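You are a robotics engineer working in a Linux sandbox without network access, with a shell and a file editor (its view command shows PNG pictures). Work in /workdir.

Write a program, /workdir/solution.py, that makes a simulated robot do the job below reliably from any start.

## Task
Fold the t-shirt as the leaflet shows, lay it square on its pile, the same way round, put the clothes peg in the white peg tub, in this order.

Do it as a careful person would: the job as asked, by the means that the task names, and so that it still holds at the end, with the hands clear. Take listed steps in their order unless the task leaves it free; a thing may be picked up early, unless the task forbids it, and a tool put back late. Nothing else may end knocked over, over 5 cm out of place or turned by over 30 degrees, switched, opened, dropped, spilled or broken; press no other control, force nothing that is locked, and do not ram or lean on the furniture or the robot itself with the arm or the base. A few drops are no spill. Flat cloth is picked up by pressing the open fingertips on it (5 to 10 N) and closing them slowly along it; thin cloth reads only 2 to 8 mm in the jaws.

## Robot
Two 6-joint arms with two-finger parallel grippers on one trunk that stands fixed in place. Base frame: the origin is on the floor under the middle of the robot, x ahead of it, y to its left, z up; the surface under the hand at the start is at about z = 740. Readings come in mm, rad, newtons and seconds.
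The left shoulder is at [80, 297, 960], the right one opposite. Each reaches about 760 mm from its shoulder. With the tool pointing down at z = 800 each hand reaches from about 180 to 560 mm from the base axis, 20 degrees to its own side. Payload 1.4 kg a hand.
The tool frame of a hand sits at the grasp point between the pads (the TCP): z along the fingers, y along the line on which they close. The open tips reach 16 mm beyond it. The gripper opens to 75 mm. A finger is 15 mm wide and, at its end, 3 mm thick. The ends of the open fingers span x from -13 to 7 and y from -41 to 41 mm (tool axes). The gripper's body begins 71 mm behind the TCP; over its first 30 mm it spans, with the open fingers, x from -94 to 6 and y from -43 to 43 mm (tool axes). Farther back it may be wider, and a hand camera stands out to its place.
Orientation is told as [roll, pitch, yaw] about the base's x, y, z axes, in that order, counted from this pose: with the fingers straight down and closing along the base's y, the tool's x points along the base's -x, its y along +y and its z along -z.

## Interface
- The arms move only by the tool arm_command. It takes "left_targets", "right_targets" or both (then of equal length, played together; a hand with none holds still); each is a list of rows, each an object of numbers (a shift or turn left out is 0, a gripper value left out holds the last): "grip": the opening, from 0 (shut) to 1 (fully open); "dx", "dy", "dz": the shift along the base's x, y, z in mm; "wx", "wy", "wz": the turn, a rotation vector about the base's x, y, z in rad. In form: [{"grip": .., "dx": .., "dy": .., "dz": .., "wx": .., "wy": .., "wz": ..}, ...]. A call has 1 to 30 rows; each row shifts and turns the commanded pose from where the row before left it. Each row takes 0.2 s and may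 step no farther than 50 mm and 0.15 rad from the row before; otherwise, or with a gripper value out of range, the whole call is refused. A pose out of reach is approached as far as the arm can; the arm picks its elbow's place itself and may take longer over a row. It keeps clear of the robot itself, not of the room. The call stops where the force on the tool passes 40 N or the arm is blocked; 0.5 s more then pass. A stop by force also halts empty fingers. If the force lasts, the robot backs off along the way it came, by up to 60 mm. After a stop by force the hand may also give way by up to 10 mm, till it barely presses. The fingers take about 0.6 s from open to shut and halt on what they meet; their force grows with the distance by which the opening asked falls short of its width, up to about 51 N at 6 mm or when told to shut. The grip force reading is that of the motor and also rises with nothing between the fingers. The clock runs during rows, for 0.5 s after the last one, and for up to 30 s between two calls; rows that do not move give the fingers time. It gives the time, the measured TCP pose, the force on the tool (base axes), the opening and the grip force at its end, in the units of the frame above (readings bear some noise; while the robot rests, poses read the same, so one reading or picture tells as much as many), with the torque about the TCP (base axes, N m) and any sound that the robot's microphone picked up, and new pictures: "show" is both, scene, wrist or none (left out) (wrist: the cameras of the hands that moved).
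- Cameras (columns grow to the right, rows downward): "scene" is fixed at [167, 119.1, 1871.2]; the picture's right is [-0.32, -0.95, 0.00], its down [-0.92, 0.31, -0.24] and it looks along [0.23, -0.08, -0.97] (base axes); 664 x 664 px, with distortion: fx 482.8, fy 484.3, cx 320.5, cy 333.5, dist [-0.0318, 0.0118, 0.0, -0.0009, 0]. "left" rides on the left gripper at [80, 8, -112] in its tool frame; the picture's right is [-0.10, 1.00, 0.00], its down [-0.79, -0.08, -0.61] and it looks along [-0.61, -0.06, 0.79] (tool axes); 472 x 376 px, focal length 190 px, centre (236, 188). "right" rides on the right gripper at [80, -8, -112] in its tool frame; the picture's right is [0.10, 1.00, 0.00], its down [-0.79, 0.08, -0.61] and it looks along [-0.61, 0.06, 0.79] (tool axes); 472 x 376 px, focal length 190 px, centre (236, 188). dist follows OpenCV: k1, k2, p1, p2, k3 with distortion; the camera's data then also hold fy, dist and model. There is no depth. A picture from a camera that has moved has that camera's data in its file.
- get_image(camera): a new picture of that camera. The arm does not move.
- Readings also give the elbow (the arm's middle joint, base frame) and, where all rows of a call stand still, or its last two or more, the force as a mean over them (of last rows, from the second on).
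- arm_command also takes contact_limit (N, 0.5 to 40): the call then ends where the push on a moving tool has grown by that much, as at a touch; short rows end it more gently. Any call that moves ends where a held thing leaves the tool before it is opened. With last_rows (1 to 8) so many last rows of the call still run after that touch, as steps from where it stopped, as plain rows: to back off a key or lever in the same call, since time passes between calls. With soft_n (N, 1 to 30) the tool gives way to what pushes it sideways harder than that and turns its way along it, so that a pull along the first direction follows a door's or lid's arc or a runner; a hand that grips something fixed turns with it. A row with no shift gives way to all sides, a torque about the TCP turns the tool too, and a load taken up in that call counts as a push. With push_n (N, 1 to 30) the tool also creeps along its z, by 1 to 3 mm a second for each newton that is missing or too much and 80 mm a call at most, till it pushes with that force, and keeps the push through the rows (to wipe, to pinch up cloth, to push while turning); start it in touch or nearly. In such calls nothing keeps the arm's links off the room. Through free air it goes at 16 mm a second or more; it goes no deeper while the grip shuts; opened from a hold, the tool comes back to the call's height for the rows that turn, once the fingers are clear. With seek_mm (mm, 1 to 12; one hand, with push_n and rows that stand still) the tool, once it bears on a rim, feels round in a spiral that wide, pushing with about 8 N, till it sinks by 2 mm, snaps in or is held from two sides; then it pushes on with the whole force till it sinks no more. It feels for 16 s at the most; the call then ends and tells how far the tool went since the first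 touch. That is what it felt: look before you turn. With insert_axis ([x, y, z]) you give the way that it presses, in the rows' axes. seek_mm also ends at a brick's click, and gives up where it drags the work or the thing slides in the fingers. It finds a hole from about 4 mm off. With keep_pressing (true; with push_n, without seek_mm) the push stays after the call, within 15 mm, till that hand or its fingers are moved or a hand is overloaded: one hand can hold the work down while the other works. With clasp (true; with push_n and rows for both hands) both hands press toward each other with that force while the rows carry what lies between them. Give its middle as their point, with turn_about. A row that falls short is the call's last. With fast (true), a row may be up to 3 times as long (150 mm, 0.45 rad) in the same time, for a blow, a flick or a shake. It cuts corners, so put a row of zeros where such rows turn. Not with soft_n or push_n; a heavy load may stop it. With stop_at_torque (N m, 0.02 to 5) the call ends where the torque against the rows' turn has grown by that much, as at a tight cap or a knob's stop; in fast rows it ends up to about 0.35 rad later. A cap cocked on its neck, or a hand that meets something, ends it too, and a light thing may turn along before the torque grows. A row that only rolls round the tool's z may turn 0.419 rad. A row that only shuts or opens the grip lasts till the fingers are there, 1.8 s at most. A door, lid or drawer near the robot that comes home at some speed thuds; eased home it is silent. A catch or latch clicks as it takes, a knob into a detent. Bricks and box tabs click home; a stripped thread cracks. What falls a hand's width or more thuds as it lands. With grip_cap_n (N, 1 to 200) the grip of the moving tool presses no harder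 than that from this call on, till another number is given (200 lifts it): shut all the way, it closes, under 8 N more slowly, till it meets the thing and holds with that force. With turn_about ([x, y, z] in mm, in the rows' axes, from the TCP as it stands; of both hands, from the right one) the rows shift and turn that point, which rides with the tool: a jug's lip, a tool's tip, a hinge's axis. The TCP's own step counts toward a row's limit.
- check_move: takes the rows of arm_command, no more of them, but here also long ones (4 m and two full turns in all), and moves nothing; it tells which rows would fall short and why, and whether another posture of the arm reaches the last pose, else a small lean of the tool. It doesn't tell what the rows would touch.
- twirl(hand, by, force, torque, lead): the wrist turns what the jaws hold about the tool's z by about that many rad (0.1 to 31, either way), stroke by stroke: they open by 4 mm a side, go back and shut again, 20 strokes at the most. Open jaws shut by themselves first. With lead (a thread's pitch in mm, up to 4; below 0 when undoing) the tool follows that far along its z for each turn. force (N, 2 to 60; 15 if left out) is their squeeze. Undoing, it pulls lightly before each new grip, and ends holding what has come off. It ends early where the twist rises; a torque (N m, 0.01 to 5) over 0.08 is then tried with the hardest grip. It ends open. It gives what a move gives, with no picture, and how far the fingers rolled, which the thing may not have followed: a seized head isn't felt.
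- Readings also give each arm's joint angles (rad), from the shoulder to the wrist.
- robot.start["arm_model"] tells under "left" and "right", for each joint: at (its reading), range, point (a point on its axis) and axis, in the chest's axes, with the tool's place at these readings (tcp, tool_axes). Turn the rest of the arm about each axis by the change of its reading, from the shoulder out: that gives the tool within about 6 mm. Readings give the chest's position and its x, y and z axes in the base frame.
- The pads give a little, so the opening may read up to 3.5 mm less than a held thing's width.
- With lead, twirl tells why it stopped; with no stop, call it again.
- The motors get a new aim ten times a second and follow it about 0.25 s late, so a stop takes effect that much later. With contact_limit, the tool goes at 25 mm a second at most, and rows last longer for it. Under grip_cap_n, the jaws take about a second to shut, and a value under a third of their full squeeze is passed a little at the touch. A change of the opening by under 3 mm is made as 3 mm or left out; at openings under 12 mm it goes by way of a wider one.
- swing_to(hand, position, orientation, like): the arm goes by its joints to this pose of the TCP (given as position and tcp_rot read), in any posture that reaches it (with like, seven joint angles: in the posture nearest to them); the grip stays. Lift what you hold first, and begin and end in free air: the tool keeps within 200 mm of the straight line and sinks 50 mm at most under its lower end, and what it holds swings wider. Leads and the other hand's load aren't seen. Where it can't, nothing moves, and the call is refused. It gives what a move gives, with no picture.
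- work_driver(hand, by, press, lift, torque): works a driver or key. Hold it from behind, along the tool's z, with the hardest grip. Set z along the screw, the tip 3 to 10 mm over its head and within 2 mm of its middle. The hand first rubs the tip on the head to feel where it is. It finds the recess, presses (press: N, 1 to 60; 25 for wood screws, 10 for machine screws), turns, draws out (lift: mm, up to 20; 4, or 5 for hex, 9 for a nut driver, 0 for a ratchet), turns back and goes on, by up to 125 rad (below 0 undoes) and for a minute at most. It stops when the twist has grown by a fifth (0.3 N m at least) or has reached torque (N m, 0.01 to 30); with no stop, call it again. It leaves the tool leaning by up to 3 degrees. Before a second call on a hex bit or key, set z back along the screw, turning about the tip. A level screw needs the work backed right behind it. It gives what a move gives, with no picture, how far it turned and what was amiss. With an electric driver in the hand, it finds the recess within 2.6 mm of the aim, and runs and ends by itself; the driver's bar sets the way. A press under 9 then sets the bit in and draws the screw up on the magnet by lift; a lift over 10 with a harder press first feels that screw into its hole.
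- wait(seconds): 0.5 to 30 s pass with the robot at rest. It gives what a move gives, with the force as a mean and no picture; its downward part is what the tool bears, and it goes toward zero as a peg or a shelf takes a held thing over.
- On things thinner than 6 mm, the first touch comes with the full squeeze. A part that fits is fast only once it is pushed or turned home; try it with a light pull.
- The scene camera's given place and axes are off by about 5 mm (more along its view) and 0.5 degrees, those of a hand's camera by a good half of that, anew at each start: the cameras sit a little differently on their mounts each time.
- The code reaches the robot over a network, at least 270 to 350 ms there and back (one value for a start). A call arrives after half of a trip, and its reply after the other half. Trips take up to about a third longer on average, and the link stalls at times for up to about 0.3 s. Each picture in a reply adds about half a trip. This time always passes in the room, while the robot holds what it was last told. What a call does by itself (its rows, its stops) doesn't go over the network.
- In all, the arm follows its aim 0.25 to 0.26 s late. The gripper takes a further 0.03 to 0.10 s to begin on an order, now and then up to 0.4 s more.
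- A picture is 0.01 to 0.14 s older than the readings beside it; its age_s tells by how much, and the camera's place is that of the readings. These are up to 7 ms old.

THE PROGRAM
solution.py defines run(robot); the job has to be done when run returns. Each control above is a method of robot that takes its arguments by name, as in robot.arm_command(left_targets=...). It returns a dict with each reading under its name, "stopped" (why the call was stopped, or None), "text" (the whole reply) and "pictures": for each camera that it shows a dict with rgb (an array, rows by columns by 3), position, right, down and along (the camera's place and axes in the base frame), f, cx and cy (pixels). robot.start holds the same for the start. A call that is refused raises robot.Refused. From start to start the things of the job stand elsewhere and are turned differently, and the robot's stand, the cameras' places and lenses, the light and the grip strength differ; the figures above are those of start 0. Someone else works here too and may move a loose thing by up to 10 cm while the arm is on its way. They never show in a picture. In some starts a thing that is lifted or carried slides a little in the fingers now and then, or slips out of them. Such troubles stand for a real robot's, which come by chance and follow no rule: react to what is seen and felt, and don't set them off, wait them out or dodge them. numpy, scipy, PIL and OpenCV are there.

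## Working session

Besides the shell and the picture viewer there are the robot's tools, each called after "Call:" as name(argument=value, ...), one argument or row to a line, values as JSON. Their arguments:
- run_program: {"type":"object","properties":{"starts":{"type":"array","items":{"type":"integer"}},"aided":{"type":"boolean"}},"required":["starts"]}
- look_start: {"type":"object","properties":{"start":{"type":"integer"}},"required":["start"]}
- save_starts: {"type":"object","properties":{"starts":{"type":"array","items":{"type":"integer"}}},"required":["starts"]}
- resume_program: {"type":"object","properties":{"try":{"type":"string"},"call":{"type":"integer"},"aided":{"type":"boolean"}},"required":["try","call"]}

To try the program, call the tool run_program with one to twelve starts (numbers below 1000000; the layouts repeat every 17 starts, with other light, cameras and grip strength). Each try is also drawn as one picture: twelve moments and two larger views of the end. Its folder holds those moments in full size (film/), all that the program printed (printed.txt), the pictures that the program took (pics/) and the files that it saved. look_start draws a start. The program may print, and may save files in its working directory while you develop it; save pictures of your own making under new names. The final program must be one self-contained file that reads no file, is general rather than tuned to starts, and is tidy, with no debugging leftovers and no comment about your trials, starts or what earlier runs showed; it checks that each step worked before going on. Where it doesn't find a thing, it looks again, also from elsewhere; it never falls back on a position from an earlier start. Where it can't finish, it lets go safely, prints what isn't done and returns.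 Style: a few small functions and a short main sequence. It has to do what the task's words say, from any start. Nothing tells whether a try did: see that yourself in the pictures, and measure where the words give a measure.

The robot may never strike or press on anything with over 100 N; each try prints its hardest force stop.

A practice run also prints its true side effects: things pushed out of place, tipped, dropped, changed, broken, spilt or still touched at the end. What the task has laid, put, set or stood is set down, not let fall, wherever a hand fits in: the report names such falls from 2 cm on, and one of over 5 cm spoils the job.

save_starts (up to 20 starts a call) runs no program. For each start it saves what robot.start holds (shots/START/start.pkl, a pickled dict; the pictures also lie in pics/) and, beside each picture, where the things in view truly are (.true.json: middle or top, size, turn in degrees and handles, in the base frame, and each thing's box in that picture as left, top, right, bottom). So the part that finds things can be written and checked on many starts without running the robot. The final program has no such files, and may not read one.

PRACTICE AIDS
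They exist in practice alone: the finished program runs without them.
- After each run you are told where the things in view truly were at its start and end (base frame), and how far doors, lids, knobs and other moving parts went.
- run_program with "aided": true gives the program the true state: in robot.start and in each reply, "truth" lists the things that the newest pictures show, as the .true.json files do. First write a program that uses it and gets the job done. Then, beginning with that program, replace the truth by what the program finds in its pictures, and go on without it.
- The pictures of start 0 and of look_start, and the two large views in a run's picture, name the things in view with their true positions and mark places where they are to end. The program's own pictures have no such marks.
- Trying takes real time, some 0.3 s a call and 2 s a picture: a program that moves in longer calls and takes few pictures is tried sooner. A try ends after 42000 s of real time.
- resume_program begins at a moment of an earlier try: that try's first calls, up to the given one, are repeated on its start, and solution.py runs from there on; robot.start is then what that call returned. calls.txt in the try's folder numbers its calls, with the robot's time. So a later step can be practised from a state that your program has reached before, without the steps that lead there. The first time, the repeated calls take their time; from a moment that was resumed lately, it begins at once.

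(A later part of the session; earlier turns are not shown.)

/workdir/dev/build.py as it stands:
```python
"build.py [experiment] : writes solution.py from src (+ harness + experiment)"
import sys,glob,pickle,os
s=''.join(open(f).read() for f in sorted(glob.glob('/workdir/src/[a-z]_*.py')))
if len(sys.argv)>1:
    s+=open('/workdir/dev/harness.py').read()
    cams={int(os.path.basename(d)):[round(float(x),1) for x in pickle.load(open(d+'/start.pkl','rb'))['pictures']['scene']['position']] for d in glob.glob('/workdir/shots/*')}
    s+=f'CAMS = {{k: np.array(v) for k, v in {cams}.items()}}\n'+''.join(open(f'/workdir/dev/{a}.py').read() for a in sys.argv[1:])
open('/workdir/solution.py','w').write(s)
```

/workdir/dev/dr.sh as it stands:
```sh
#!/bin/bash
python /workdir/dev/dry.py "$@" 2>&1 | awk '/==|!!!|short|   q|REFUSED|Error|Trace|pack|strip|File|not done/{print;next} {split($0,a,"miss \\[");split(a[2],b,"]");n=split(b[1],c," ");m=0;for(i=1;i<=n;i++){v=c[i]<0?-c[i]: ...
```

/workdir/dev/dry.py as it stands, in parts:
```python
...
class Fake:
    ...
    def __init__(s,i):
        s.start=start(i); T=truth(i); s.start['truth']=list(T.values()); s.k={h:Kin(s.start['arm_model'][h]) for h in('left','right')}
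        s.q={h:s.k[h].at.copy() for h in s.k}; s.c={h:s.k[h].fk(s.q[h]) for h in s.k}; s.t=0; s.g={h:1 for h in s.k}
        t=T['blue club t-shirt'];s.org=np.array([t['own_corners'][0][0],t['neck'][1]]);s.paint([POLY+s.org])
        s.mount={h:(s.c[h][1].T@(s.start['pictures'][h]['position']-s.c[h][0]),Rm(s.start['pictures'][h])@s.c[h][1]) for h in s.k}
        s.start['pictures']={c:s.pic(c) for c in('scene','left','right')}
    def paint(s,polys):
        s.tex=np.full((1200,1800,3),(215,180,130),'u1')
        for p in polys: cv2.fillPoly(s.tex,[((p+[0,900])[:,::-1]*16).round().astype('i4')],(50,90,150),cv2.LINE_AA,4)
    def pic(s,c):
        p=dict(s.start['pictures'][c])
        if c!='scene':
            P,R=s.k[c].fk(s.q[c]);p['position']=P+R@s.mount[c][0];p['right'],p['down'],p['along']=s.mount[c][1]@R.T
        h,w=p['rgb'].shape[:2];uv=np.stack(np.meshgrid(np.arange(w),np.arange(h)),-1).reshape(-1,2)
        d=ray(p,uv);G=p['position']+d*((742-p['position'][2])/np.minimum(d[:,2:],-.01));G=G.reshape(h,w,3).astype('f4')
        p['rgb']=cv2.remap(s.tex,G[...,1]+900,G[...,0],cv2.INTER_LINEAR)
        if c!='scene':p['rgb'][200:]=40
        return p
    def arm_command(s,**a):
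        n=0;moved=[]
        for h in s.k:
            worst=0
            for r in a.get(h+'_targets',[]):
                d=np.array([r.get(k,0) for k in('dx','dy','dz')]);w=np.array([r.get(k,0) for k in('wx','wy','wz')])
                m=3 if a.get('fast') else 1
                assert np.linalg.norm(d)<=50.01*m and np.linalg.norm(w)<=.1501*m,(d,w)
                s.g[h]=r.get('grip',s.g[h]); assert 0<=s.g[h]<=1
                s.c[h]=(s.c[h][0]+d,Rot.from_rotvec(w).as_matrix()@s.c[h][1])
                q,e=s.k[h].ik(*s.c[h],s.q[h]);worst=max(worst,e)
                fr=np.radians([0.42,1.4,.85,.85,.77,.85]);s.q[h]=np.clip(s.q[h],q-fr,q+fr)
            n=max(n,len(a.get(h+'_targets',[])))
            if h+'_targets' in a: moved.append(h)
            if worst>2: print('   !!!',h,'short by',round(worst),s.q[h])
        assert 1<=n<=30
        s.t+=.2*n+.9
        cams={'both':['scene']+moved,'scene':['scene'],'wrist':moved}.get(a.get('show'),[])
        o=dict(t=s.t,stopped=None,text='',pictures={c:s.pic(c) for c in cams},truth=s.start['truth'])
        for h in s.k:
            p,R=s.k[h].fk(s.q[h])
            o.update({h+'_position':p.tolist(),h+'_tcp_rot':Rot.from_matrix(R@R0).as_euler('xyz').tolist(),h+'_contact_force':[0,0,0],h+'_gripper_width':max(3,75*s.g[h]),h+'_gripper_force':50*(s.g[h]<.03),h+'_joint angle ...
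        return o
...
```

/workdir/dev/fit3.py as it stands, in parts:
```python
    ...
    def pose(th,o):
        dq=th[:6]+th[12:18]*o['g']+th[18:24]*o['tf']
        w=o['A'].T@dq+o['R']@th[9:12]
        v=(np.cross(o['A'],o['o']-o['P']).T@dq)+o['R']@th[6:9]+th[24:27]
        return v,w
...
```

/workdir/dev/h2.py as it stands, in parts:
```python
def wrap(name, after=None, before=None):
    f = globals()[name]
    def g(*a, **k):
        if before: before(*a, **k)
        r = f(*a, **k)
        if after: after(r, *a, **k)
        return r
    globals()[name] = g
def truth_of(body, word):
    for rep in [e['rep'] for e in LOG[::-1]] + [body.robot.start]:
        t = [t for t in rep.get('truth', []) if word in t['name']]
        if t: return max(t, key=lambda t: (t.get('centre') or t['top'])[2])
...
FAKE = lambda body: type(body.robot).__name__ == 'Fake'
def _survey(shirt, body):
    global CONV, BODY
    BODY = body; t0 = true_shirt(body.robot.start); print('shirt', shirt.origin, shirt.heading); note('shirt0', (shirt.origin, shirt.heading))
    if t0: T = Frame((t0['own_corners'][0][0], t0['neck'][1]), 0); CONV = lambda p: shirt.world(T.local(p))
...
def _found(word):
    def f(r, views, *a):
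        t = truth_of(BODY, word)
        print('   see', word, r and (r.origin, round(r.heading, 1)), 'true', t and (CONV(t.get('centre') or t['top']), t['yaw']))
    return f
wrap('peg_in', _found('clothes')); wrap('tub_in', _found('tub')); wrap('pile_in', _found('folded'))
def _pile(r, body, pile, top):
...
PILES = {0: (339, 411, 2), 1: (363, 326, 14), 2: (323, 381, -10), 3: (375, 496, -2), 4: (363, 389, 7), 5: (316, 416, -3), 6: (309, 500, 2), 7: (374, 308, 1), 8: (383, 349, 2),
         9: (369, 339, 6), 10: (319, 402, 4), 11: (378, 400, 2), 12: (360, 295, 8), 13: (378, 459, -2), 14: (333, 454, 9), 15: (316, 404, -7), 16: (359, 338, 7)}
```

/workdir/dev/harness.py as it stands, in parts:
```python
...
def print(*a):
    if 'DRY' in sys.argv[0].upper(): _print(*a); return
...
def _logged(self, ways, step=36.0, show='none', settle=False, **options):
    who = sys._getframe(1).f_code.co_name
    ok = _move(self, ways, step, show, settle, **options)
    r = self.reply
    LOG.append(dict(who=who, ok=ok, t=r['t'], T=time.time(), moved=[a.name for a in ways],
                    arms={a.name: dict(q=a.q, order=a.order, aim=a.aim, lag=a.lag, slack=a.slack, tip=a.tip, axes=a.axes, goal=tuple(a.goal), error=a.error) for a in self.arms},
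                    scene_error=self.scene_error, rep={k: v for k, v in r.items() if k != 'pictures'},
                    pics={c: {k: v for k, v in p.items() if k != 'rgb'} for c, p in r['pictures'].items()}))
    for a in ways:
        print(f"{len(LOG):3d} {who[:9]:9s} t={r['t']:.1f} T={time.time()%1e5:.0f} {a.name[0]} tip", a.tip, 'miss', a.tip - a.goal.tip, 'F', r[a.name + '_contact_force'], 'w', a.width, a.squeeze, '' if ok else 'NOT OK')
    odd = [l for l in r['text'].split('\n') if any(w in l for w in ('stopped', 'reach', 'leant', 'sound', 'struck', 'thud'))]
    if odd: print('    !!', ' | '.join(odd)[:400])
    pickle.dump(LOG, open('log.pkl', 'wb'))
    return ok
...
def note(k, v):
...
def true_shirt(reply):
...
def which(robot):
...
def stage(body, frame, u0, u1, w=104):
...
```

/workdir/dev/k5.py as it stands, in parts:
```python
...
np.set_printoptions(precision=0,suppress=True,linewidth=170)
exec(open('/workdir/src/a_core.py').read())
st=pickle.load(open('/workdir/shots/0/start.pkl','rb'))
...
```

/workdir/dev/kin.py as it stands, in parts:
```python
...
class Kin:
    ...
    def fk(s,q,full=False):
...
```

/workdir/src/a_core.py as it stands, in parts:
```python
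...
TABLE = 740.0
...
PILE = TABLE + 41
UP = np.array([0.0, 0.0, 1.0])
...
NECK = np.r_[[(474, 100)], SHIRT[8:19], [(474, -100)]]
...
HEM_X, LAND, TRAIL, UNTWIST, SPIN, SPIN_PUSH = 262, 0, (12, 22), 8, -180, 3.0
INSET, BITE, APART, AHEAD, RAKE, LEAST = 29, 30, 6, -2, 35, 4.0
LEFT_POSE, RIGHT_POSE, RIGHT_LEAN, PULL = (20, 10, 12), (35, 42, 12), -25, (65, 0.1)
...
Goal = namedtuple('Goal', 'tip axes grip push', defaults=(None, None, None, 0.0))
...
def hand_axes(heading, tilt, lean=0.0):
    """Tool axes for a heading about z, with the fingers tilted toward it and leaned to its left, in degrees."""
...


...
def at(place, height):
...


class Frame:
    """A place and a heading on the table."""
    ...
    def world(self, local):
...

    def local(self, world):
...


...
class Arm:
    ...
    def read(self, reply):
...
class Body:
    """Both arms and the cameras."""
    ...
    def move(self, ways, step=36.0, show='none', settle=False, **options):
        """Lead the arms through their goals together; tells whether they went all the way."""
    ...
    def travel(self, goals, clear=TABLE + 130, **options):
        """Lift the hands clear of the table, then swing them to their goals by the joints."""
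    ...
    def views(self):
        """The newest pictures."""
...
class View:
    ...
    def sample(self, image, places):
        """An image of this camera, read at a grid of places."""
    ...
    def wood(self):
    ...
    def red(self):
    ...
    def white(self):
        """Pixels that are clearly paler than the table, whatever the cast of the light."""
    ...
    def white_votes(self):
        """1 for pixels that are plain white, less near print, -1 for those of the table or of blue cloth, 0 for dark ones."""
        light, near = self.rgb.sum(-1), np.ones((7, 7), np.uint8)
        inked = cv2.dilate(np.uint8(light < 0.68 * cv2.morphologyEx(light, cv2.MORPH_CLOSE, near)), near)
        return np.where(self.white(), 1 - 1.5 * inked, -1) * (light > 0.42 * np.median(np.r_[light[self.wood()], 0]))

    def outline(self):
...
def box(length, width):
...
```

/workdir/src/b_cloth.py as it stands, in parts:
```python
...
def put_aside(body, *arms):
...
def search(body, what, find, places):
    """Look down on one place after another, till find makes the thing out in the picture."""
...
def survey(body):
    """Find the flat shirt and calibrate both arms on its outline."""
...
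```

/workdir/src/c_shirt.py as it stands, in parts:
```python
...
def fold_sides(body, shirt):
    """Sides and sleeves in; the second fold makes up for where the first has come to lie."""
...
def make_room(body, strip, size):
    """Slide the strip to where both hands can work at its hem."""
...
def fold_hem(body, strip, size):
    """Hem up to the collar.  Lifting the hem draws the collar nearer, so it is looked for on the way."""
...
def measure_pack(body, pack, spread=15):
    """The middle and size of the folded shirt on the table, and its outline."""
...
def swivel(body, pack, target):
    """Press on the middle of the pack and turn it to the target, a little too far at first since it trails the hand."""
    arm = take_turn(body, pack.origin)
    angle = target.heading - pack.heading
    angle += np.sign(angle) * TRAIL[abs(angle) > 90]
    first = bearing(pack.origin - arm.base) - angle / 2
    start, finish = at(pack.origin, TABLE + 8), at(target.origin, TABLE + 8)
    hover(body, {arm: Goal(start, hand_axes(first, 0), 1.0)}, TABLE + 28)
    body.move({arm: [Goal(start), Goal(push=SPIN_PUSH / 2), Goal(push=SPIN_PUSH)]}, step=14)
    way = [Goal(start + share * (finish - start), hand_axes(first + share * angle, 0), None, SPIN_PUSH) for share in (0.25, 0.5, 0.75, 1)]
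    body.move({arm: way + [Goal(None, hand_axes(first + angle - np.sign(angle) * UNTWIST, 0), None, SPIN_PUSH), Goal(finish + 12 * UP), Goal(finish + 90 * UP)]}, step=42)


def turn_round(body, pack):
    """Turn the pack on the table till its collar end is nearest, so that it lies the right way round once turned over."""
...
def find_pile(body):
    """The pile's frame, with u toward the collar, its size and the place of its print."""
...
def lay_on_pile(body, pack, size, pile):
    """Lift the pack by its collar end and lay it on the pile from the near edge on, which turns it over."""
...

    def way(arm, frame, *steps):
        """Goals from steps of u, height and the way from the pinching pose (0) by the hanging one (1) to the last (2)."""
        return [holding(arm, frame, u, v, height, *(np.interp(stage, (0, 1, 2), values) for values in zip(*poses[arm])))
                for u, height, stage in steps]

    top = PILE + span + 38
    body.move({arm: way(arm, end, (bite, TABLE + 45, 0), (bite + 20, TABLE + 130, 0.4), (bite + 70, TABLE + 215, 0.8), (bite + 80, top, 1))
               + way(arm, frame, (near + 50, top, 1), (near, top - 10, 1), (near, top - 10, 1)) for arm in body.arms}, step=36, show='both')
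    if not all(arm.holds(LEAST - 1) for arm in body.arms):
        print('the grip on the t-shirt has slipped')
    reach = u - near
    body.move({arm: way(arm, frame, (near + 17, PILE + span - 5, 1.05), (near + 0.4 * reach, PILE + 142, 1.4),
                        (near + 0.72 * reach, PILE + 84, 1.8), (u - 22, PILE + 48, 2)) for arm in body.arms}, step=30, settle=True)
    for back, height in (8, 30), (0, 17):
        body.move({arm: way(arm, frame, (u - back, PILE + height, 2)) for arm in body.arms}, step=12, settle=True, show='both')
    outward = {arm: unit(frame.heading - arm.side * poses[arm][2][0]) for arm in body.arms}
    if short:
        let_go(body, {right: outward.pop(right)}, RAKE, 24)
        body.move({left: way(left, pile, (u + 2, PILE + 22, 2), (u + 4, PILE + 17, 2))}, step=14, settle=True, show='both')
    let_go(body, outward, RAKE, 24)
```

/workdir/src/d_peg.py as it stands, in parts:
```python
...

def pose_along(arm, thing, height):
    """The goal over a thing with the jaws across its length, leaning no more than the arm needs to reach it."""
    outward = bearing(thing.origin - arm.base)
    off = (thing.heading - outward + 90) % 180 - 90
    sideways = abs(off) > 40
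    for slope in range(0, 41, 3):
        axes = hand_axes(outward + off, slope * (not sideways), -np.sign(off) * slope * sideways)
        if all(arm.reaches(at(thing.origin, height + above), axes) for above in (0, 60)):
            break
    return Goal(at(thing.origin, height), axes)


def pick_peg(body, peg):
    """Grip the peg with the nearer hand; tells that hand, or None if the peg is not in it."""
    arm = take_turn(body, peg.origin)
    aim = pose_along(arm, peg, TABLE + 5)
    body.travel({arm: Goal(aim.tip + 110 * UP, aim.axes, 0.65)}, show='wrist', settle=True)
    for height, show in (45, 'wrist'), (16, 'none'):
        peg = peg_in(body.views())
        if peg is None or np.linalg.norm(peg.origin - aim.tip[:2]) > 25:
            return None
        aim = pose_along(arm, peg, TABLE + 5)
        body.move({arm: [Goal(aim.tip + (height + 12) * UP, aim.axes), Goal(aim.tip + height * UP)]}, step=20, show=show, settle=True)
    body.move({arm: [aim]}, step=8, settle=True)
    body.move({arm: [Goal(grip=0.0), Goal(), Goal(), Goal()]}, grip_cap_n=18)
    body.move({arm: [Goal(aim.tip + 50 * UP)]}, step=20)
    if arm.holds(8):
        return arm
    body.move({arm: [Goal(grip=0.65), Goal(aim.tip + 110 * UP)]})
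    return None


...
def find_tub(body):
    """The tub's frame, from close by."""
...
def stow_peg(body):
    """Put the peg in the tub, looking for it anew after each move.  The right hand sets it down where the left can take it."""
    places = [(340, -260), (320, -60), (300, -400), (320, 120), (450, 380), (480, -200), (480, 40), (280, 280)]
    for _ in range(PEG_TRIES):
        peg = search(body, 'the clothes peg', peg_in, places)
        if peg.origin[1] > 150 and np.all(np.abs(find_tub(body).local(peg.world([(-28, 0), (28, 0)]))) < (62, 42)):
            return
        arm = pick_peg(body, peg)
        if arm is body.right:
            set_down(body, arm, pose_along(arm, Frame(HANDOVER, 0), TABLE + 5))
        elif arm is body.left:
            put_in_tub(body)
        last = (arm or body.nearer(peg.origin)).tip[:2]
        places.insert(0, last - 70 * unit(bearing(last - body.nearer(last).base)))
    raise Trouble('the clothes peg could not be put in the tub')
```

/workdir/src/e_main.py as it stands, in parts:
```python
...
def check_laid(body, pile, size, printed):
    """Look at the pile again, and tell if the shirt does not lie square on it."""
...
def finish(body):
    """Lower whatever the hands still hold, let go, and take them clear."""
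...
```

View /workdir/v/a.png

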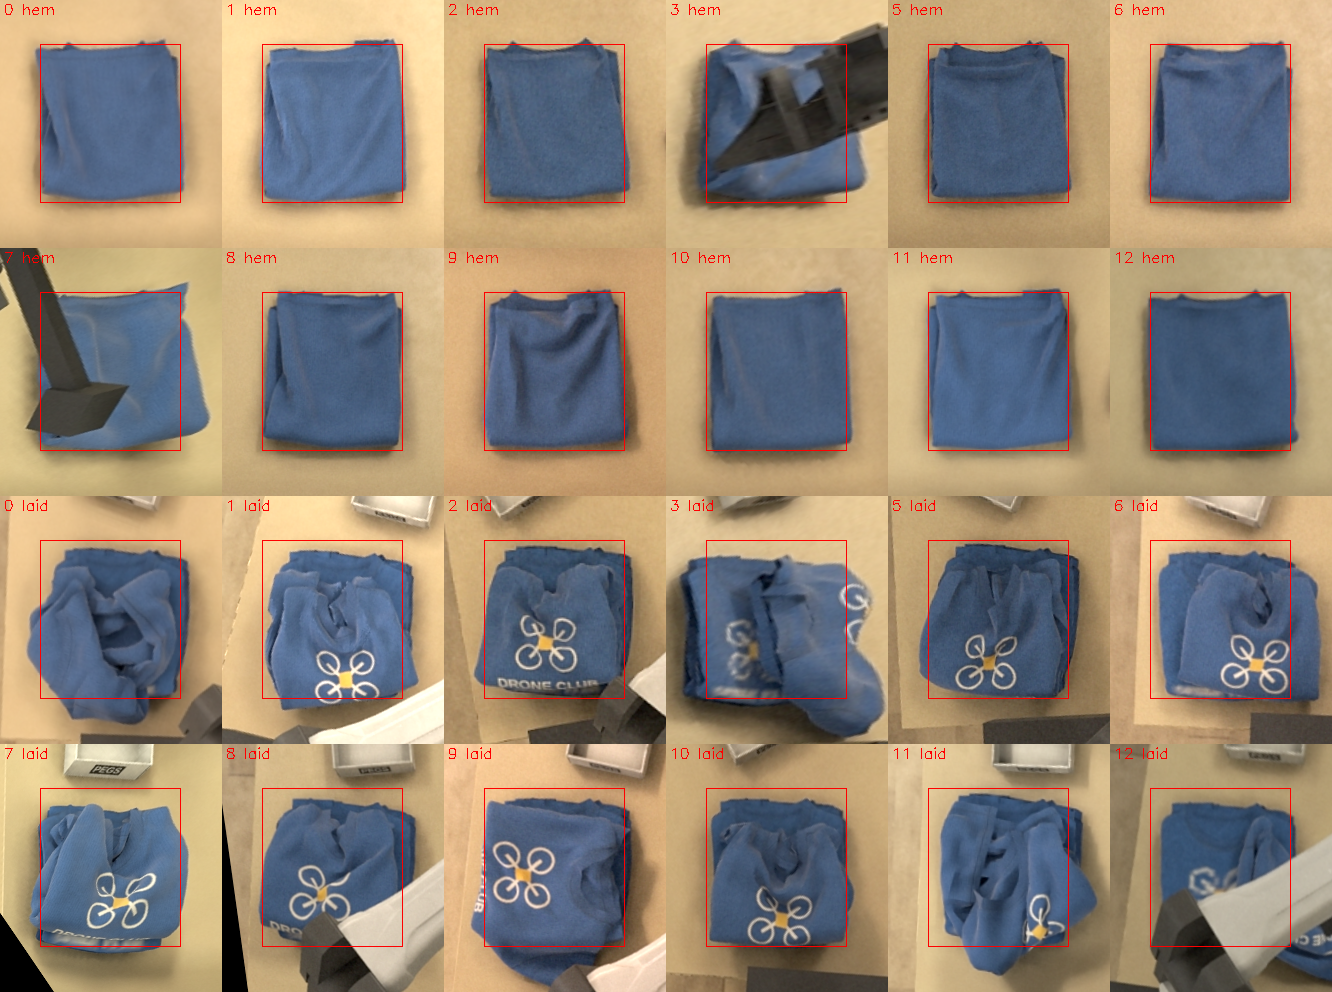

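```bash
cd /workdir && sed -i "s/, step=36, show='both')/, step=36)/; s/, settle=True, show='both')/, settle=True)/" src/c_shirt.py && grep -n "both" src/*.py | cut -c1-120
cat >> dev/h2.py <<'E'
WATCH = set()
_inner = Body.move
def _watched(self, ways, step=36.0, show='none', settle=False, **options):
    who = sys._getframe(1).f_code.co_name
    if show == 'none' and who in WATCH: show = 'both'
    _logged.who = who
    return _inner(self, ways, step, show, settle, **options)
Body.move = _watched
def on_pile(body, pile, tag):
    put_aside(body, body.right)
    body.travel({body.left: Goal(np.array([330., 60, 1000]), hand_axes(-45, 0), 1.0)}, 950, show='scene', settle=True)
    t = truth_of(body, 'folded'); true = Frame(CONV(t['centre']), t['yaw'] + 90 + SHIRT0.heading) if t and t['centre'][2] > 760 else pile
    note('pile', (true.origin, true.heading)); note('tag', tag); s = true_shirt(body.reply)
    if 'corners' in s:
        c = true.local([CONV(p) for p in s['corners']]); print('   on pile', tag, 'middle', c.mean(0), 'corners', c.round().ravel(), 'top', s['top_z'], 'neck', true.local(CONV(s['neck'])), 'fit', true.local(pile.origin))
    else: print('   on pile', s)
E
sed -i "s/    who = sys._getframe(1).f_code.co_name\n    ok/XX/" dev/harness.py
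python - <<'E'
s=open('/workdir/dev/harness.py').read()
s=s.replace("    who = sys._getframe(1).f_code.co_name\n","    who = getattr(_logged, 'who', None) or sys._getframe(1).f_code.co_name\n")
open('/workdir/dev/harness.py','w').write(s)
s=open('/workdir/dev/h2.py').read()
s=s.replace("    global CONV, BODY\n    BODY = body;","    global CONV, BODY, SHIRT0\n    SHIRT0 = shirt; BODY = body;")
s=s.replace("wrap('tub_in', _found('tub'))","wrap('tub_in', _found('peg tub'))")
open('/workdir/dev/h2.py','w').write(s)
E
cat > dev/x5.py <<'E'
VAR = {0: dict(),
       1: dict(LAND=-10),
       2: dict(LAND=-10, BITE=38),
       4: dict(BITE=38, AHEAD=6),
       5: dict(LAND=-6, BITE=34, LEFT_POSE=(20, 10, 20), RIGHT_POSE=(35, 42, 20)),
       7: dict(LAND=-6, BITE=34, LEFT_POSE=(10, 10, 7), RIGHT_POSE=(20, 42, 7)),
       8: dict(LAND=-6, BITE=34, RIGHT_LEAN=-45, AHEAD=6, RAKE=45),
       9: dict(LAND=-6, BITE=34, RIGHT_LEAN=-10, LEFT_POSE=(35, 10, 12)),
       10: dict(LAND=-12, BITE=34, APART=10, INSET=23),
       12: dict(LAND=-4, BITE=30, LEFT_POSE=(42, 10, 12), RIGHT_POSE=(42, 42, 12), AHEAD=4),
       3: dict(LAND=-6, BITE=34),
       6: dict(LAND=-6, BITE=34, PULL=(65, 0.0))}
def pat(body, pile):
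    for v in -20, 20:
        aim = Goal(at(pile.world((-88, v)), PILE + 12), hand_axes(pile.heading, 0), 1.0)
        body.travel({body.left: Goal(aim.tip + 70 * UP, aim.axes, 1.0)}, PILE + 80)
        body.move({body.left: [aim, Goal(push=4), Goal(push=9), Goal(push=9), Goal(push=9)]}, step=20, show='wrist')
def run(robot):
    n = which(robot); globals().update(VAR.get(n, {})); print('variant', n, VAR.get(n))
    global PEG_TRIES
    PEG_TRIES = 4
    body = Body(robot); shirt = survey(body)
    if FAKE(body):
        wrap('measure_strip', before=lambda b, s, *a: stage(b, s, -242, 242))
        wrap('measure_pack', before=lambda b, s, *a: stage(b, s, -118, 118))
        wrap('refit', before=lambda f, poly, *a: poly is NECK and None)
    try:
        strip, size = fold_sides(body, shirt)
        strip, size = make_room(body, strip, size)
        if FAKE(body): pack = Frame(strip.world((-50, 0)), 0); wrap('fold_hem')
        else:
            WATCH.update({'pinch_end'})
            pack = fold_hem(body, strip, size)
        pack, size = measure_pack(body, pack)
        pack, size = turn_round(body, pack)
        put_aside(body, body.right)
        pile, pile_size, printed = (Frame(PILES[n][:2], PILES[n][2]), 0, 0) if FAKE(body) else find_pile(body)
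        WATCH.update({'pinch_end', 'pinch', 'lay_on_pile', 'let_go'})
        lay_on_pile(body, pack, size, pile)
        WATCH.clear()
        if FAKE(body): return pat(body, pile)
        try: check_laid(body, pile, pile_size, printed)
        except Trouble as t: print('not done', t)
        on_pile(body, pile, 'laid')
        pat(body, pile)
        on_pile(body, pile, 'pat')
    except Trouble as t:
        print('not done', t); finish(body)
    try: stow_peg(body)
    except Trouble as t: print('not done', t)
    finish(body)
E
python dev/build.py h2 x5 && sed -i "s/s.q\[h\]),1)//" dev/dry.py && sed -i "s/_gripper_width':max(3,/_gripper_width':max(6,/" dev/dry.py && time (dev/dr.sh 0 1 2 4 5 7 > /tmp/d1.txt & dev/dr.sh 8 9 10 12 3 6 > /tmp/d2.txt; wait); cat /tmp/d1.txt /tmp/d2.txt | cut -c1-150 | grep -v "  strip\|  pack\|spot" | head -120
```

```text
src/b_cloth.py:30:    """Pictures from both hands, held on either side of a frame's middle line."""
src/b_cloth.py:50:    """Find the flat shirt and calibrate both arms on its outline."""
src/c_shirt.py:41:    """The middle and size of the shirt with both sides in."""
src/c_shirt.py:62:    """Slide the strip to where both hands can work at its hem."""
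src/c_shirt.py:88:    """Pinch both corners of the near end, deeper each time, till the jaws hold that much cloth; tells
== start 0
Traceback (most recent call last):
  File "/workdir/dev/dry.py", line 52, in <module>
    for i in sys.argv[1:]: print('== start',i);f=Fake(int(i));m.run(f);print('== time',f.t)
  File "/workdir/solution.py", line 1127, in run
  File "/workdir/solution.py", line 775, in turn_round
    swivel(body, Frame(pack.origin, pack.heading + SPIN), target)
  File "/workdir/solution.py", line 762, in swivel
TypeError: tuple indices must be integers or slices, not numpy.bool
== start 8
Traceback (most recent call last):
  File "/workdir/dev/dry.py", line 52, in <module>
    for i in sys.argv[1:]: print('== start',i);f=Fake(int(i));m.run(f);print('== time',f.t)
  File "/workdir/solution.py", line 1127, in run
  File "/workdir/solution.py", line 775, in turn_round
    swivel(body, Frame(pack.origin, pack.heading + SPIN), target)
  File "/workdir/solution.py", line 762, in swivel
TypeError: tuple indices must be integers or slices, not numpy.bool
real	0m12.266s
user	0m23.631s
sys	0m0.421s
```

```bash
cd /workdir && sed -i 's/TRAIL\[abs(angle) > 90\]/TRAIL[int(abs(angle) > 90)]/' src/c_shirt.py && python - <<'E'
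s=open('/workdir/dev/dry.py').read()
s=s.replace("""        t=T['blue club t-shirt'];""","""        import re;PILES=eval(re.search(r'PILES = (\\{.*?\\})',open('/workdir/dev/h2.py').read(),re.S).group(1));s.pile=PILES[i]
        u=T.get('peg tub') or T['white peg tub'];s.tub=(*(u.get('centre') or u['top'])[:2],u['yaw']);s.peg=(*T['clothes peg']['centre'][:2],T['clothes peg']['yaw']);s.held=None
        t=T['blue club t-shirt'];""")
s=s.replace("""    def pic(s,c):
""","""    def things(s,p,uv,d,img):
        def rect(z,pose,u0,u1,w,col):
            G=(p['position']+d*((z-p['position'][2])/np.minimum(d[:,2:],-.01)))[:,:2]-pose[:2];a=np.radians(pose[2]);u=G@[np.cos(a),np.sin(a)];v=G@[-np.sin(a),np.cos(a)]
            img.reshape(-1,3)[(u>u0)&(u<u1)&(abs(v)<w)]=col
        for z in 744,758,772: rect(z,s.tub,-62,62,42,(235,225,215))
        if not s.held: rect(749,s.peg,-37,37,10,(170,30,30))
        rect(772,s.pile,-112,112,101,(50,90,150));rect(781,s.pile,-75,-5,35,(235,225,215))
    def pic(s,c):
""")
s=s.replace("""        if c!='scene':p['rgb'][200:]=40""","""        s.things(p,uv,d,p['rgb'])
        if c!='scene':p['rgb'][200:]=40""")
s=s.replace("""            n=max(n,len(""","""                P,R=s.k[h].fk(s.q[h])
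                if s.g[h]<.03 and not s.held and np.linalg.norm(P-[*s.peg[:2],760])<25: s.held=h
                if s.held==h and s.g[h]>.1: s.held=None;s.peg=(*(P+16*R[:,2])[:2],np.degrees(np.arctan2(R[1,0],R[0,0])));print('   q peg set',s.peg,P,'tub',s.tub)
            n=max(n,len(""")
s=s.replace("max(6,75*s.g[h])","max(20 if s.held==h else 6,75*s.g[h])")
open('/workdir/dev/dry.py','w').write(s)
s=open('/workdir/dev/x5.py').read()
s=s.replace("""        wrap('refit', before=lambda f, poly, *a: poly is NECK and None)
""","")
s=s.replace("""        if FAKE(body): pack = Frame(strip.world((-50, 0)), 0); wrap('fold_hem')
        else:
            WATCH.update({'pinch_end'})
            pack = fold_hem(body, strip, size)
""","""        if FAKE(body): body.robot.paint([Frame(strip.world((-242 - 165, 0)), 0).world(np.r_[NECK, [(250, -100), (250, 100)]])])
        WATCH.update({'pinch_end'})
        pack = fold_hem(body, strip, size)
""")
s=s.replace("(Frame(PILES[n][:2], PILES[n][2]), 0, 0) if FAKE(body) else find_pile(body)","find_pile(body)")
s=s.replace("        if FAKE(body): return pat(body, pile)\n","        if FAKE(body): body.robot.paint([])\n")
open('/workdir/dev/x5.py','w').write(s)
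E
python dev/build.py h2 x5 && time (dev/dr.sh 0 1 2 4 5 7 > /tmp/d1.txt & dev/dr.sh 8 9 10 12 3 6 > /tmp/d2.txt; wait); cat /tmp/d1.txt /tmp/d2.txt | cut -c1-150 | grep -v "  strip\|  pack\|spot" | head -90
```

```text
== start 0
 59 swivel    t=171.1 T=88657 l tip [452.8  13.3 737.1] miss [ -6.5   2.9 -10.9] F [0, 0, 0] w 75.0 0 
   short (66, 0)
 83 pat       t=248.8 T=88667 l tip [243.9 382.6 786.1] miss [-6.  -4.9 -6.9] F [0, 0, 0] w 75.0 0 
 85 pat       t=253.0 T=88667 l tip [243.1 420.5 785.1] miss [-5.4 -6.9 -7.9] F [0, 0, 0] w 75.0 0 
   q peg set (np.float64(336.4985865845751), np.float64(17.68943057677452), np.float64(179.99112353129078)) [336.5  17.8 759. ] tub (584.0, 408.0, -10
   q peg set (np.float64(582.0073958016463), np.float64(405.8877570341513), np.float64(-103.95502757088144)) [578.  406.9 767.5] tub (584.0, 408.0, -1
== time 337.1
== start 1
179 swivel    t=169.3 T=88690 r tip [452.8 -85.9 738.8] miss [-5.4 -4.2 -9.2] F [0, 0, 0] w 75.0 0 
   short (62, 0)
203 pat       t=245.7 T=88700 l tip [273.3 287.4 785.7] miss [-7.7  2.1 -7.3] F [0, 0, 0] w 75.0 0 
205 pat       t=249.9 T=88700 l tip [264.1 323.2 786.2] miss [-7.3 -0.9 -6.8] F [0, 0, 0] w 75.0 0 
   q peg set (np.float64(335.93367186523767), np.float64(16.81241820717459), np.float64(179.99500732153547)) [336.   16.9 759. ] tub (597.0, 289.0, -9
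   q peg set (np.float64(596.0798081428799), np.float64(291.6755231532565), np.float64(90.03492026122173)) [593.6 291.7 767.4] tub (597.0, 289.0, -90.
== time 333.50000000000006
== start 2
298 swivel    t=168.7 T=88722 r tip [456.5 -37.3 737.7] miss [ -5.2  -4.7 -10.3] F [0, 0, 0] w 75.0 0 
   short (50, 0)
322 pat       t=247.6 T=88732 l tip [224.4 370.7 786.9] miss [-6.6 -5.8 -6.1] F [0, 0, 0] w 75.0 0 
324 pat       t=251.8 T=88733 l tip [231.8 408.1 785.6] miss [-6.2 -7.9 -7.4] F [0, 0, 0] w 75.0 0 
   q peg set (np.float64(335.9329402507637), np.float64(17.64692096276123), np.float64(-179.99431188746485)) [336.   17.7 759. ] tub (566.0, 408.0, -6
   q peg set (np.float64(563.7816009561691), np.float64(411.32296901162835), np.float64(113.02118927916773)) [562.3 410.7 768.5] tub (566.0, 408.0, -6
not done the peg tub was not found
== time 342.4999999999998
== start 4
420 swivel    t=168.1 T=88756 r tip [457.3 -45.8 737.8] miss [ -5.2  -4.8 -10.2] F [0, 0, 0] w 75.0 0 
   short (70, 0)
444 pat       t=246.8 T=88766 l tip [269.9 354.  785.6] miss [-6.9 -2.6 -7.4] F [0, 0, 0] w 75.0 0 
446 pat       t=251.0 T=88766 l tip [265.5 391.5 785.1] miss [-6.4 -4.8 -7.9] F [0, 0, 0] w 75.0 0 
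   q peg set (np.float64(336.1111480885071), np.float64(18.606652101001384), np.float64(-179.99867547390082)) [336.1  18.7 759.1] tub (591.0, 393.0, -
   q peg set (np.float64(589.8008788972144), np.float64(390.53582017651297), np.float64(-83.04166291980474)) [587.3 390.2 768.1] tub (591.0, 393.0, -8
not done the peg tub was not found
== time 342.5
== start 5
542 swivel    t=170.1 T=88792 l tip [455.6  15.2 737.1] miss [ -6.4   3.1 -10.9] F [0, 0, 0] w 75.0 0 
   short (58, 0)
566 pat       t=248.6 T=88801 l tip [219.8 394.4 786.8] miss [-5.3 -6.4 -6.2] F [0, 0, 0] w 75.0 0 
568 pat       t=252.8 T=88802 l tip [222.5 432.4 785.5] miss [-4.8 -8.4 -7.5] F [0, 0, 0] w 75.0 0 
   q peg set (np.float64(336.55918446530063), np.float64(16.632835060960414), np.float64(179.99740554091102)) [336.6  16.7 759.1] tub (559.0, 431.0, -
   q peg set (np.float64(556.6344436477935), np.float64(427.4600484667011), np.float64(-117.03217372679656)) [553.  429.4 767.7] tub (559.0, 431.0, -1
not done the peg tub was not found
== time 350.1000000000001
== start 7
668 swivel    t=170.1 T=88827 r tip [ 451.7 -132.8  739.6] miss [-5.6 -3.4 -8.4] F [0, 0, 0] w 75.0 0 
   short (50, 0)
692 pat       t=246.5 T=88836 l tip [277.7 287.5 785.8] miss [-7.   0.3 -7.2] F [0, 0, 0] w 75.0 0 
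694 pat       t=250.7 T=88837 l tip [277.  325.7 785.8] miss [-7.  -1.4 -7.2] F [0, 0, 0] w 75.0 0 
   q peg set (np.float64(335.9134632149454), np.float64(16.69147455843937), np.float64(-179.98711952676598)) [336.   16.7 759. ] tub (602.0, 287.0, -9
   q peg set (np.float64(600.4684789208359), np.float64(284.4552988593383), np.float64(-93.05073841823025)) [598.  284.6 767.5] tub (602.0, 287.0, -93
== time 336.8
== start 8
 59 swivel    t=168.5 T=88657 r tip [452.  -87.7 738.8] miss [-5.3 -4.3 -9.2] F [0, 0, 0] w 75.0 0 
   short (62, 0)
 83 pat       t=245.9 T=88667 l tip [286.8 324.4 784.9] miss [-7.6 -1.3 -8.1] F [0, 0, 0] w 75.0 0 
 85 pat       t=250.1 T=88667 l tip [285.6 362.2 784.6] miss [-7.3 -3.5 -8.4] F [0, 0, 0] w 75.0 0 
   q peg set (np.float64(336.0523858642546), np.float64(17.284623720885357), np.float64(-179.99595069410984)) [336.1  17.4 759. ] tub (597.0, 306.0, -
   q peg set (np.float64(596.0901410689324), np.float64(308.8083613366388), np.float64(97.03302767071528)) [593.6 308.5 767.8] tub (597.0, 306.0, -83.
not done the peg tub was not found
== time 342.0000000000001
== start 9
181 swivel    t=169.3 T=88691 r tip [452.2 -85.7 738.8] miss [-5.3 -4.1 -9.2] F [0, 0, 0] w 75.0 0 
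   short (54, 0)
205 pat       t=245.7 T=88701 l tip [274.8 309.6 785.7] miss [-7.3 -0.4 -7.3] F [0, 0, 0] w 75.0 0 
207 pat       t=249.9 T=88701 l tip [270.8 347.5 785.6] miss [-7.1 -2.2 -7.4] F [0, 0, 0] w 75.0 0 
   q peg set (np.float64(335.712638247876), np.float64(17.3552564951064), np.float64(-179.9796028652104)) [335.8  17.4 759.1] tub (588.0, 283.0, -96.0
   q peg set (np.float64(587.2746277390032), np.float64(280.1369595111285), np.float64(-96.04697292875916)) [584.8 280.4 768. ] tub (588.0, 283.0, -96
== time 335.4
== start 10
301 swivel    t=169.5 T=88723 l tip [455.9  15.9 737.1] miss [ -6.4   2.9 -10.9] F [0, 0, 0] w 75.0 0 
   short (58, 0)
327 pat       t=251.0 T=88732 l tip [223.6 410.  786.2] miss [-4.7 -6.3 -6.8] F [0, 0, 0] w 75.0 0 
   q peg set (np.float64(335.93684183915707), np.float64(16.623218492147917), np.float64(-179.9980076889033)) [336.   16.7 759.1] tub (562.0, 449.0, -
   q peg set (np.float64(559.8942687865764), np.float64(452.3961403778923), np.float64(120.03104721072636)) [557.8 451.2 767.7] tub (562.0, 449.0, -59
not done the peg tub was not found
== time 340.90000000000003
== start 12
423 swivel    t=170.1 T=88756 r tip [ 451.8 -135.3  739.7] miss [-5.5 -3.6 -8.3] F [0, 0, 0] w 75.0 0 
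   short (50, 0)
447 pat       t=246.7 T=88766 l tip [266.2 265.9 786. ] miss [-7.9  3.  -7. ] F [0, 0, 0] w 75.0 0 
449 pat       t=250.9 T=88767 l tip [260.7 302.2 786.5] miss [-7.8 -0.3 -6.5] F [0, 0, 0] w 75.0 0 
   q peg set (np.float64(336.1328023687476), np.float64(17.13957098405432), np.float64(-179.99233625014946)) [336.2  17.2 758.9] tub (605.0, 261.0, -8
   q peg set (np.float64(604.2887869877892), np.float64(263.8619981922985), np.float64(93.04922398037111)) [601.  263.7 767.3] tub (605.0, 261.0, -87.
not done the peg tub was not found
== time 343.0000000000001
== start 3
545 swivel    t=171.3 T=88793 l tip [455.4  20.1 737.1] miss [ -6.6   2.5 -10.9] F [0, 0, 0] w 75.0 0 
   short (72, 44)
571 pat       t=255.8 T=88805 l tip [278.1 472.2 781.5] miss [ -6.   -9.  -11.5] F [0, 0, 0] w 75.0 0 
573 pat       t=260.0 T=88805 l tip [279.9 510.6 779.4] miss [ -5.6 -10.6 -13.6] F [0, 0, 0] w 75.0 0 
real	3m28.845s
user	6m48.737s
sys	0m3.487s
```

```bash
cd /workdir && tail -22 /tmp/d2.txt | cut -c1-150 | grep -v "  strip\|  pack\|spot"; python - <<'E'
s=open('/workdir/src/a_core.py').read()
s=s.replace('''        """1 for pixels that are plain white, less near print, -1 for those of the table or of blue cloth, 0 for dark ones."""''','''        """1 for plain white pixels, less near print, -1 for those of the table or of blue cloth, 0 for dark or red ones."""''')
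s=s.replace("""        return np.where(self.white(), 1 - 1.5 * inked, -1) * (light > 0.42 * np.median(np.r_[light[self.wood()], 0]))
""","""        peg = cv2.dilate(np.uint8(self.red()), np.ones((11, 11), np.uint8))
        return np.where(self.white(), 1 - 1.5 * inked, -1) * (1 - peg) * (light > 0.42 * np.median(np.r_[light[self.wood()], 0]))
""")
open('/workdir/src/a_core.py','w').write(s)
s=open('/workdir/src/d_peg.py').read()
s=s.replace("grip_cap_n=18","grip_cap_n=25")
s=s.replace("""        if peg.origin[1] > 150 and np.all(np.abs(find_tub(body).local(peg.world([(-28, 0), (28, 0)]))) < (62, 42)):
            return
""","""        if tub is not None and np.all(np.abs(tub.local(peg.world([(-28, 0), (28, 0)]))) < (62, 42)) and in_white(body.views()[0], peg):
            return
""") if 0 else s
open('/workdir/src/d_peg.py','w').write(s)
E
python dev/build.py h2 x5; (python dev/dry.py 2 > /tmp/d1.txt & python dev/dry.py 3 > /tmp/d2.txt; wait); tail -n 32 /tmp/d1.txt | cut -c1-130;  grep -E "lay_on|!!|not done|time" /tmp/d2.txt | cut -c1-130
```

```text
545 swivel    t=171.3 T=88793 l tip [455.4  20.1 737.1] miss [ -6.6   2.5 -10.9] F [0, 0, 0] w 75.0 0 
   short (72, 44)
571 pat       t=255.8 T=88805 l tip [278.1 472.2 781.5] miss [ -6.   -9.  -11.5] F [0, 0, 0] w 75.0 0 
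573 pat       t=260.0 T=88805 l tip [279.9 510.6 779.4] miss [ -5.6 -10.6 -13.6] F [0, 0, 0] w 75.0 0 
   q peg set (np.float64(336.89707725021333), np.float64(14.696753051322947), np.float64(179.97273308509267)) [336.9  14.8 759. ] tub (632.0, 454.0, -
   q peg set (np.float64(630.7266153047309), np.float64(451.89024923696843), np.float64(-80.03011673975321)) [625.1 450.8 767.1] tub (632.0, 454.0, -8
not done the peg tub was not found
== time 352.1000000000001
== start 6
669 swivel    t=170.3 T=88830 l tip [455.5  15.  737.1] miss [ -6.6   2.9 -10.9] F [0, 0, 0] w 75.0 0 
   short (72, 32)
695 pat       t=254.8 T=88841 l tip [215.4 467.  784.3] miss [-4.4 -9.9 -8.7] F [0, 0, 0] w 75.0 0 
697 pat       t=259.0 T=88841 l tip [214.6 505.4 782.4] miss [ -3.7 -11.5 -10.6] F [0, 0, 0] w 75.0 0 
   q peg set (np.float64(336.2663543817207), np.float64(17.391783267922527), np.float64(179.9894793556415)) [336.3  17.4 759. ] tub (533.0, 503.0, -10
   q peg set (np.float64(531.8694728062952), np.float64(500.39047829776797), np.float64(-106.99135889671953)) [528.7 501.4 768.1] tub (533.0, 503.0, -
== time 345.20000000000005
106 pick_peg  t=302.5 T=88899 l tip [334.5  17.9 744.9] miss [-0.1  0.1 -0.1] F [0, 0, 0] w 20 50 
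107 pick_peg  t=304.0 T=88899 l tip [334.9  17.4 795.4] miss [ 0.3 -0.4  0.4] F [0, 0, 0] w 20 50 
108 travel    t=307.9 T=88899 l tip [420.4 390.4 990.1] miss [0.4 0.4 0.1] F [0, 0, 0] w 20 50 
     spot white_votes [565. 410.] 120 0.83
     spot white_votes [565. 408.] 114 0.94
   see peg tub (array([565., 408.]), np.int64(114)) true (array([564.8, 408.6]), -66.0)
109 travel    t=309.6 T=88900 l tip [442.8 382.1 965. ] miss [-0.   0.3  0. ] F [0, 0, 0] w 20 50 
     spot white_votes [565. 410.] 110 0.83
     spot white_votes [565. 408.] 113 0.94
   see peg tub (array([565., 408.]), np.int64(113)) true (array([564.8, 408.6]), -66.0)
110 travel    t=313.5 T=88900 l tip [550.1 417.9 906.6] miss [ 0.1 -0.1  0.1] F [0, 0, 0] w 20 50 
     spot white_votes [565. 410.] 110 0.83
     spot white_votes [565. 408.] 113 0.93
   see peg tub (array([565., 408.]), np.int64(113)) true (array([564.8, 408.6]), -66.0)
111 travel    t=315.0 T=88900 l tip [564.9 408.  847.5] miss [-0.1 -0.  -0.5] F [0, 0, 0] w 20 50 
112 hover     t=317.1 T=88900 l tip [564.8 408.  792.5] miss [-0.2 -0.  -0.5] F [0, 0, 0] w 20 50 
113 hover     t=318.8 T=88900 l tip [565. 408. 780.] miss [-0. -0. -0.] F [0, 0, 0] w 20 50 
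114 set_down  t=320.9 T=88900 l tip [562.7 407.6 748.1] miss [-2.3 -0.4 -3.9] F [0, 0, 0] w 20 50 
   q peg set (np.float64(563.7816009561691), np.float64(411.32296901162835), np.float64(113.02118927916773)) [562.3 410.7 768.5] t
115 set_down  t=323.6 T=88900 l tip [565.3 406.7 862.5] miss [ 0.3 -1.3  0.5] F [0, 0, 0] w 34.0 0 
116 travel    t=327.5 T=88901 l tip [495.9 391.9 990.5] miss [-1.  -0.4  0.5] F [0, 0, 0] w 75.0 0 
   see clothes (array([562.7, 410.9]), np.float64(112.8)) true (array([ 384.8, -231.3]), 17.0)
117 travel    t=329.4 T=88901 l tip [419.  389.7 989.9] miss [-1.  -0.3 -0.1] F [0, 0, 0] w 75.0 0 
     spot white_votes [565. 410.] 110 0.5
     spot white_votes [565. 408.] 113 0.57
   see peg tub (array([565., 408.]), np.int64(113)) true (array([564.8, 408.6]), -66.0)
118 travel    t=331.1 T=88901 l tip [443.4 382.1 965.2] miss [0.6 0.3 0.2] F [0, 0, 0] w 75.0 0 
     spot white_votes [565. 410.] 110 0.51
     spot white_votes [565. 408.] 113 0.58
   see peg tub (array([565., 408.]), np.int64(113)) true (array([564.8, 408.6]), -66.0)
119 travel    t=333.4 T=88901 l tip [249.8 469.9 999.7] miss [-0.2 -0.1 -0.3] F [0, 0, 0] w 75.0 0 
== time 333.39999999999975
 73 lay_on_pi t=219.0 T=88893 l tip [ 252.5  551.3 1003.3] miss [ 0.6 -0.5 -0.2] F [0, 0, 0] w 6 50 
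 73 lay_on_pi t=219.0 T=88893 r tip [ 233.9  389.8 1003.4] miss [ 0.   0.1 -0. ] F [0, 0, 0] w 6 50 
 74 lay_on_pi t=222.9 T=88894 l tip [418.6 534.  829. ] miss [-0.4  0.7  0. ] F [0, 0, 0] w 6 50 
 74 lay_on_pi t=222.9 T=88894 r tip [401.2 371.1 829.2] miss [0.2 0.1 0.2] F [0, 0, 0] w 6 50 
 75 lay_on_pi t=224.6 T=88894 l tip [432.4 531.4 810.5] miss [-0.6 -0.4 -0.5] F [0, 0, 0] w 6 50 
 75 lay_on_pi t=224.6 T=88894 r tip [414.9 369.5 811. ] miss [-0.  0.  0.] F [0, 0, 0] w 6 50 
 76 lay_on_pi t=226.3 T=88895 l tip [440.9 530.8 798. ] miss [ 0. -0. -0.] F [0, 0, 0] w 6 50 
 76 lay_on_pi t=226.3 T=88895 r tip [422.9 368.6 798. ] miss [0. 0. 0.] F [0, 0, 0] w 6 50 
 78 lay_on_pi t=231.1 T=88895 l tip [457.1 577.8 798. ] miss [-0.6  0.7 -0. ] F [0, 0, 0] w 6 50 
== time 346.50000000000006
```

```bash
cd /workdir && python - <<'E'
s=open('/workdir/src/d_peg.py').read()
s=s.replace("""        if peg.origin[1] > 150 and np.all(np.abs(find_tub(body).local(peg.world([(-28, 0), (28, 0)]))) < (62, 42)):
""","""        if white_around(body.views()[0], peg):
""")
s=s.replace('''def pose_along(''','''def white_around(view, peg):
    """Whether the peg lies within the tub, which then shows on all its sides."""
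    corners = box(96, 42)
    sides = peg.world(np.linspace(corners, np.roll(corners, 1, 0), 20))
    return view.sample(view.white(), np.dstack([sides, np.full(sides.shape[:2], TABLE + 9)])).mean(0).min() > 0.45


def pose_along(''')
open('/workdir/src/d_peg.py','w').write(s)
E
python dev/build.py h2 x5; (dev/dr.sh 2 > /tmp/d1.txt & dev/dr.sh 3 > /tmp/d2.txt; wait); cat /tmp/d1.txt /tmp/d2.txt | grep -E "peg|not done|time|Err" | cut -c1-130
```

```text
   q peg set (np.float64(335.9329402507637), np.float64(17.64692096276123), np.float64(-179.99431188746485)) [336.   17.7 759. ] t
   q peg set (np.float64(563.7816009561691), np.float64(411.32296901162835), np.float64(113.02118927916773)) [562.3 410.7 768.5] t
== time 329.9999999999998
   q peg set (np.float64(336.8550547757184), np.float64(14.739830478375263), np.float64(179.97251729470898)) [336.9  14.8 759.1] t
   q peg set (np.float64(630.714530695064), np.float64(451.88702387951497), np.float64(-80.03000391374796)) [625.1 450.8 767. ] tu
== time 340.0
```

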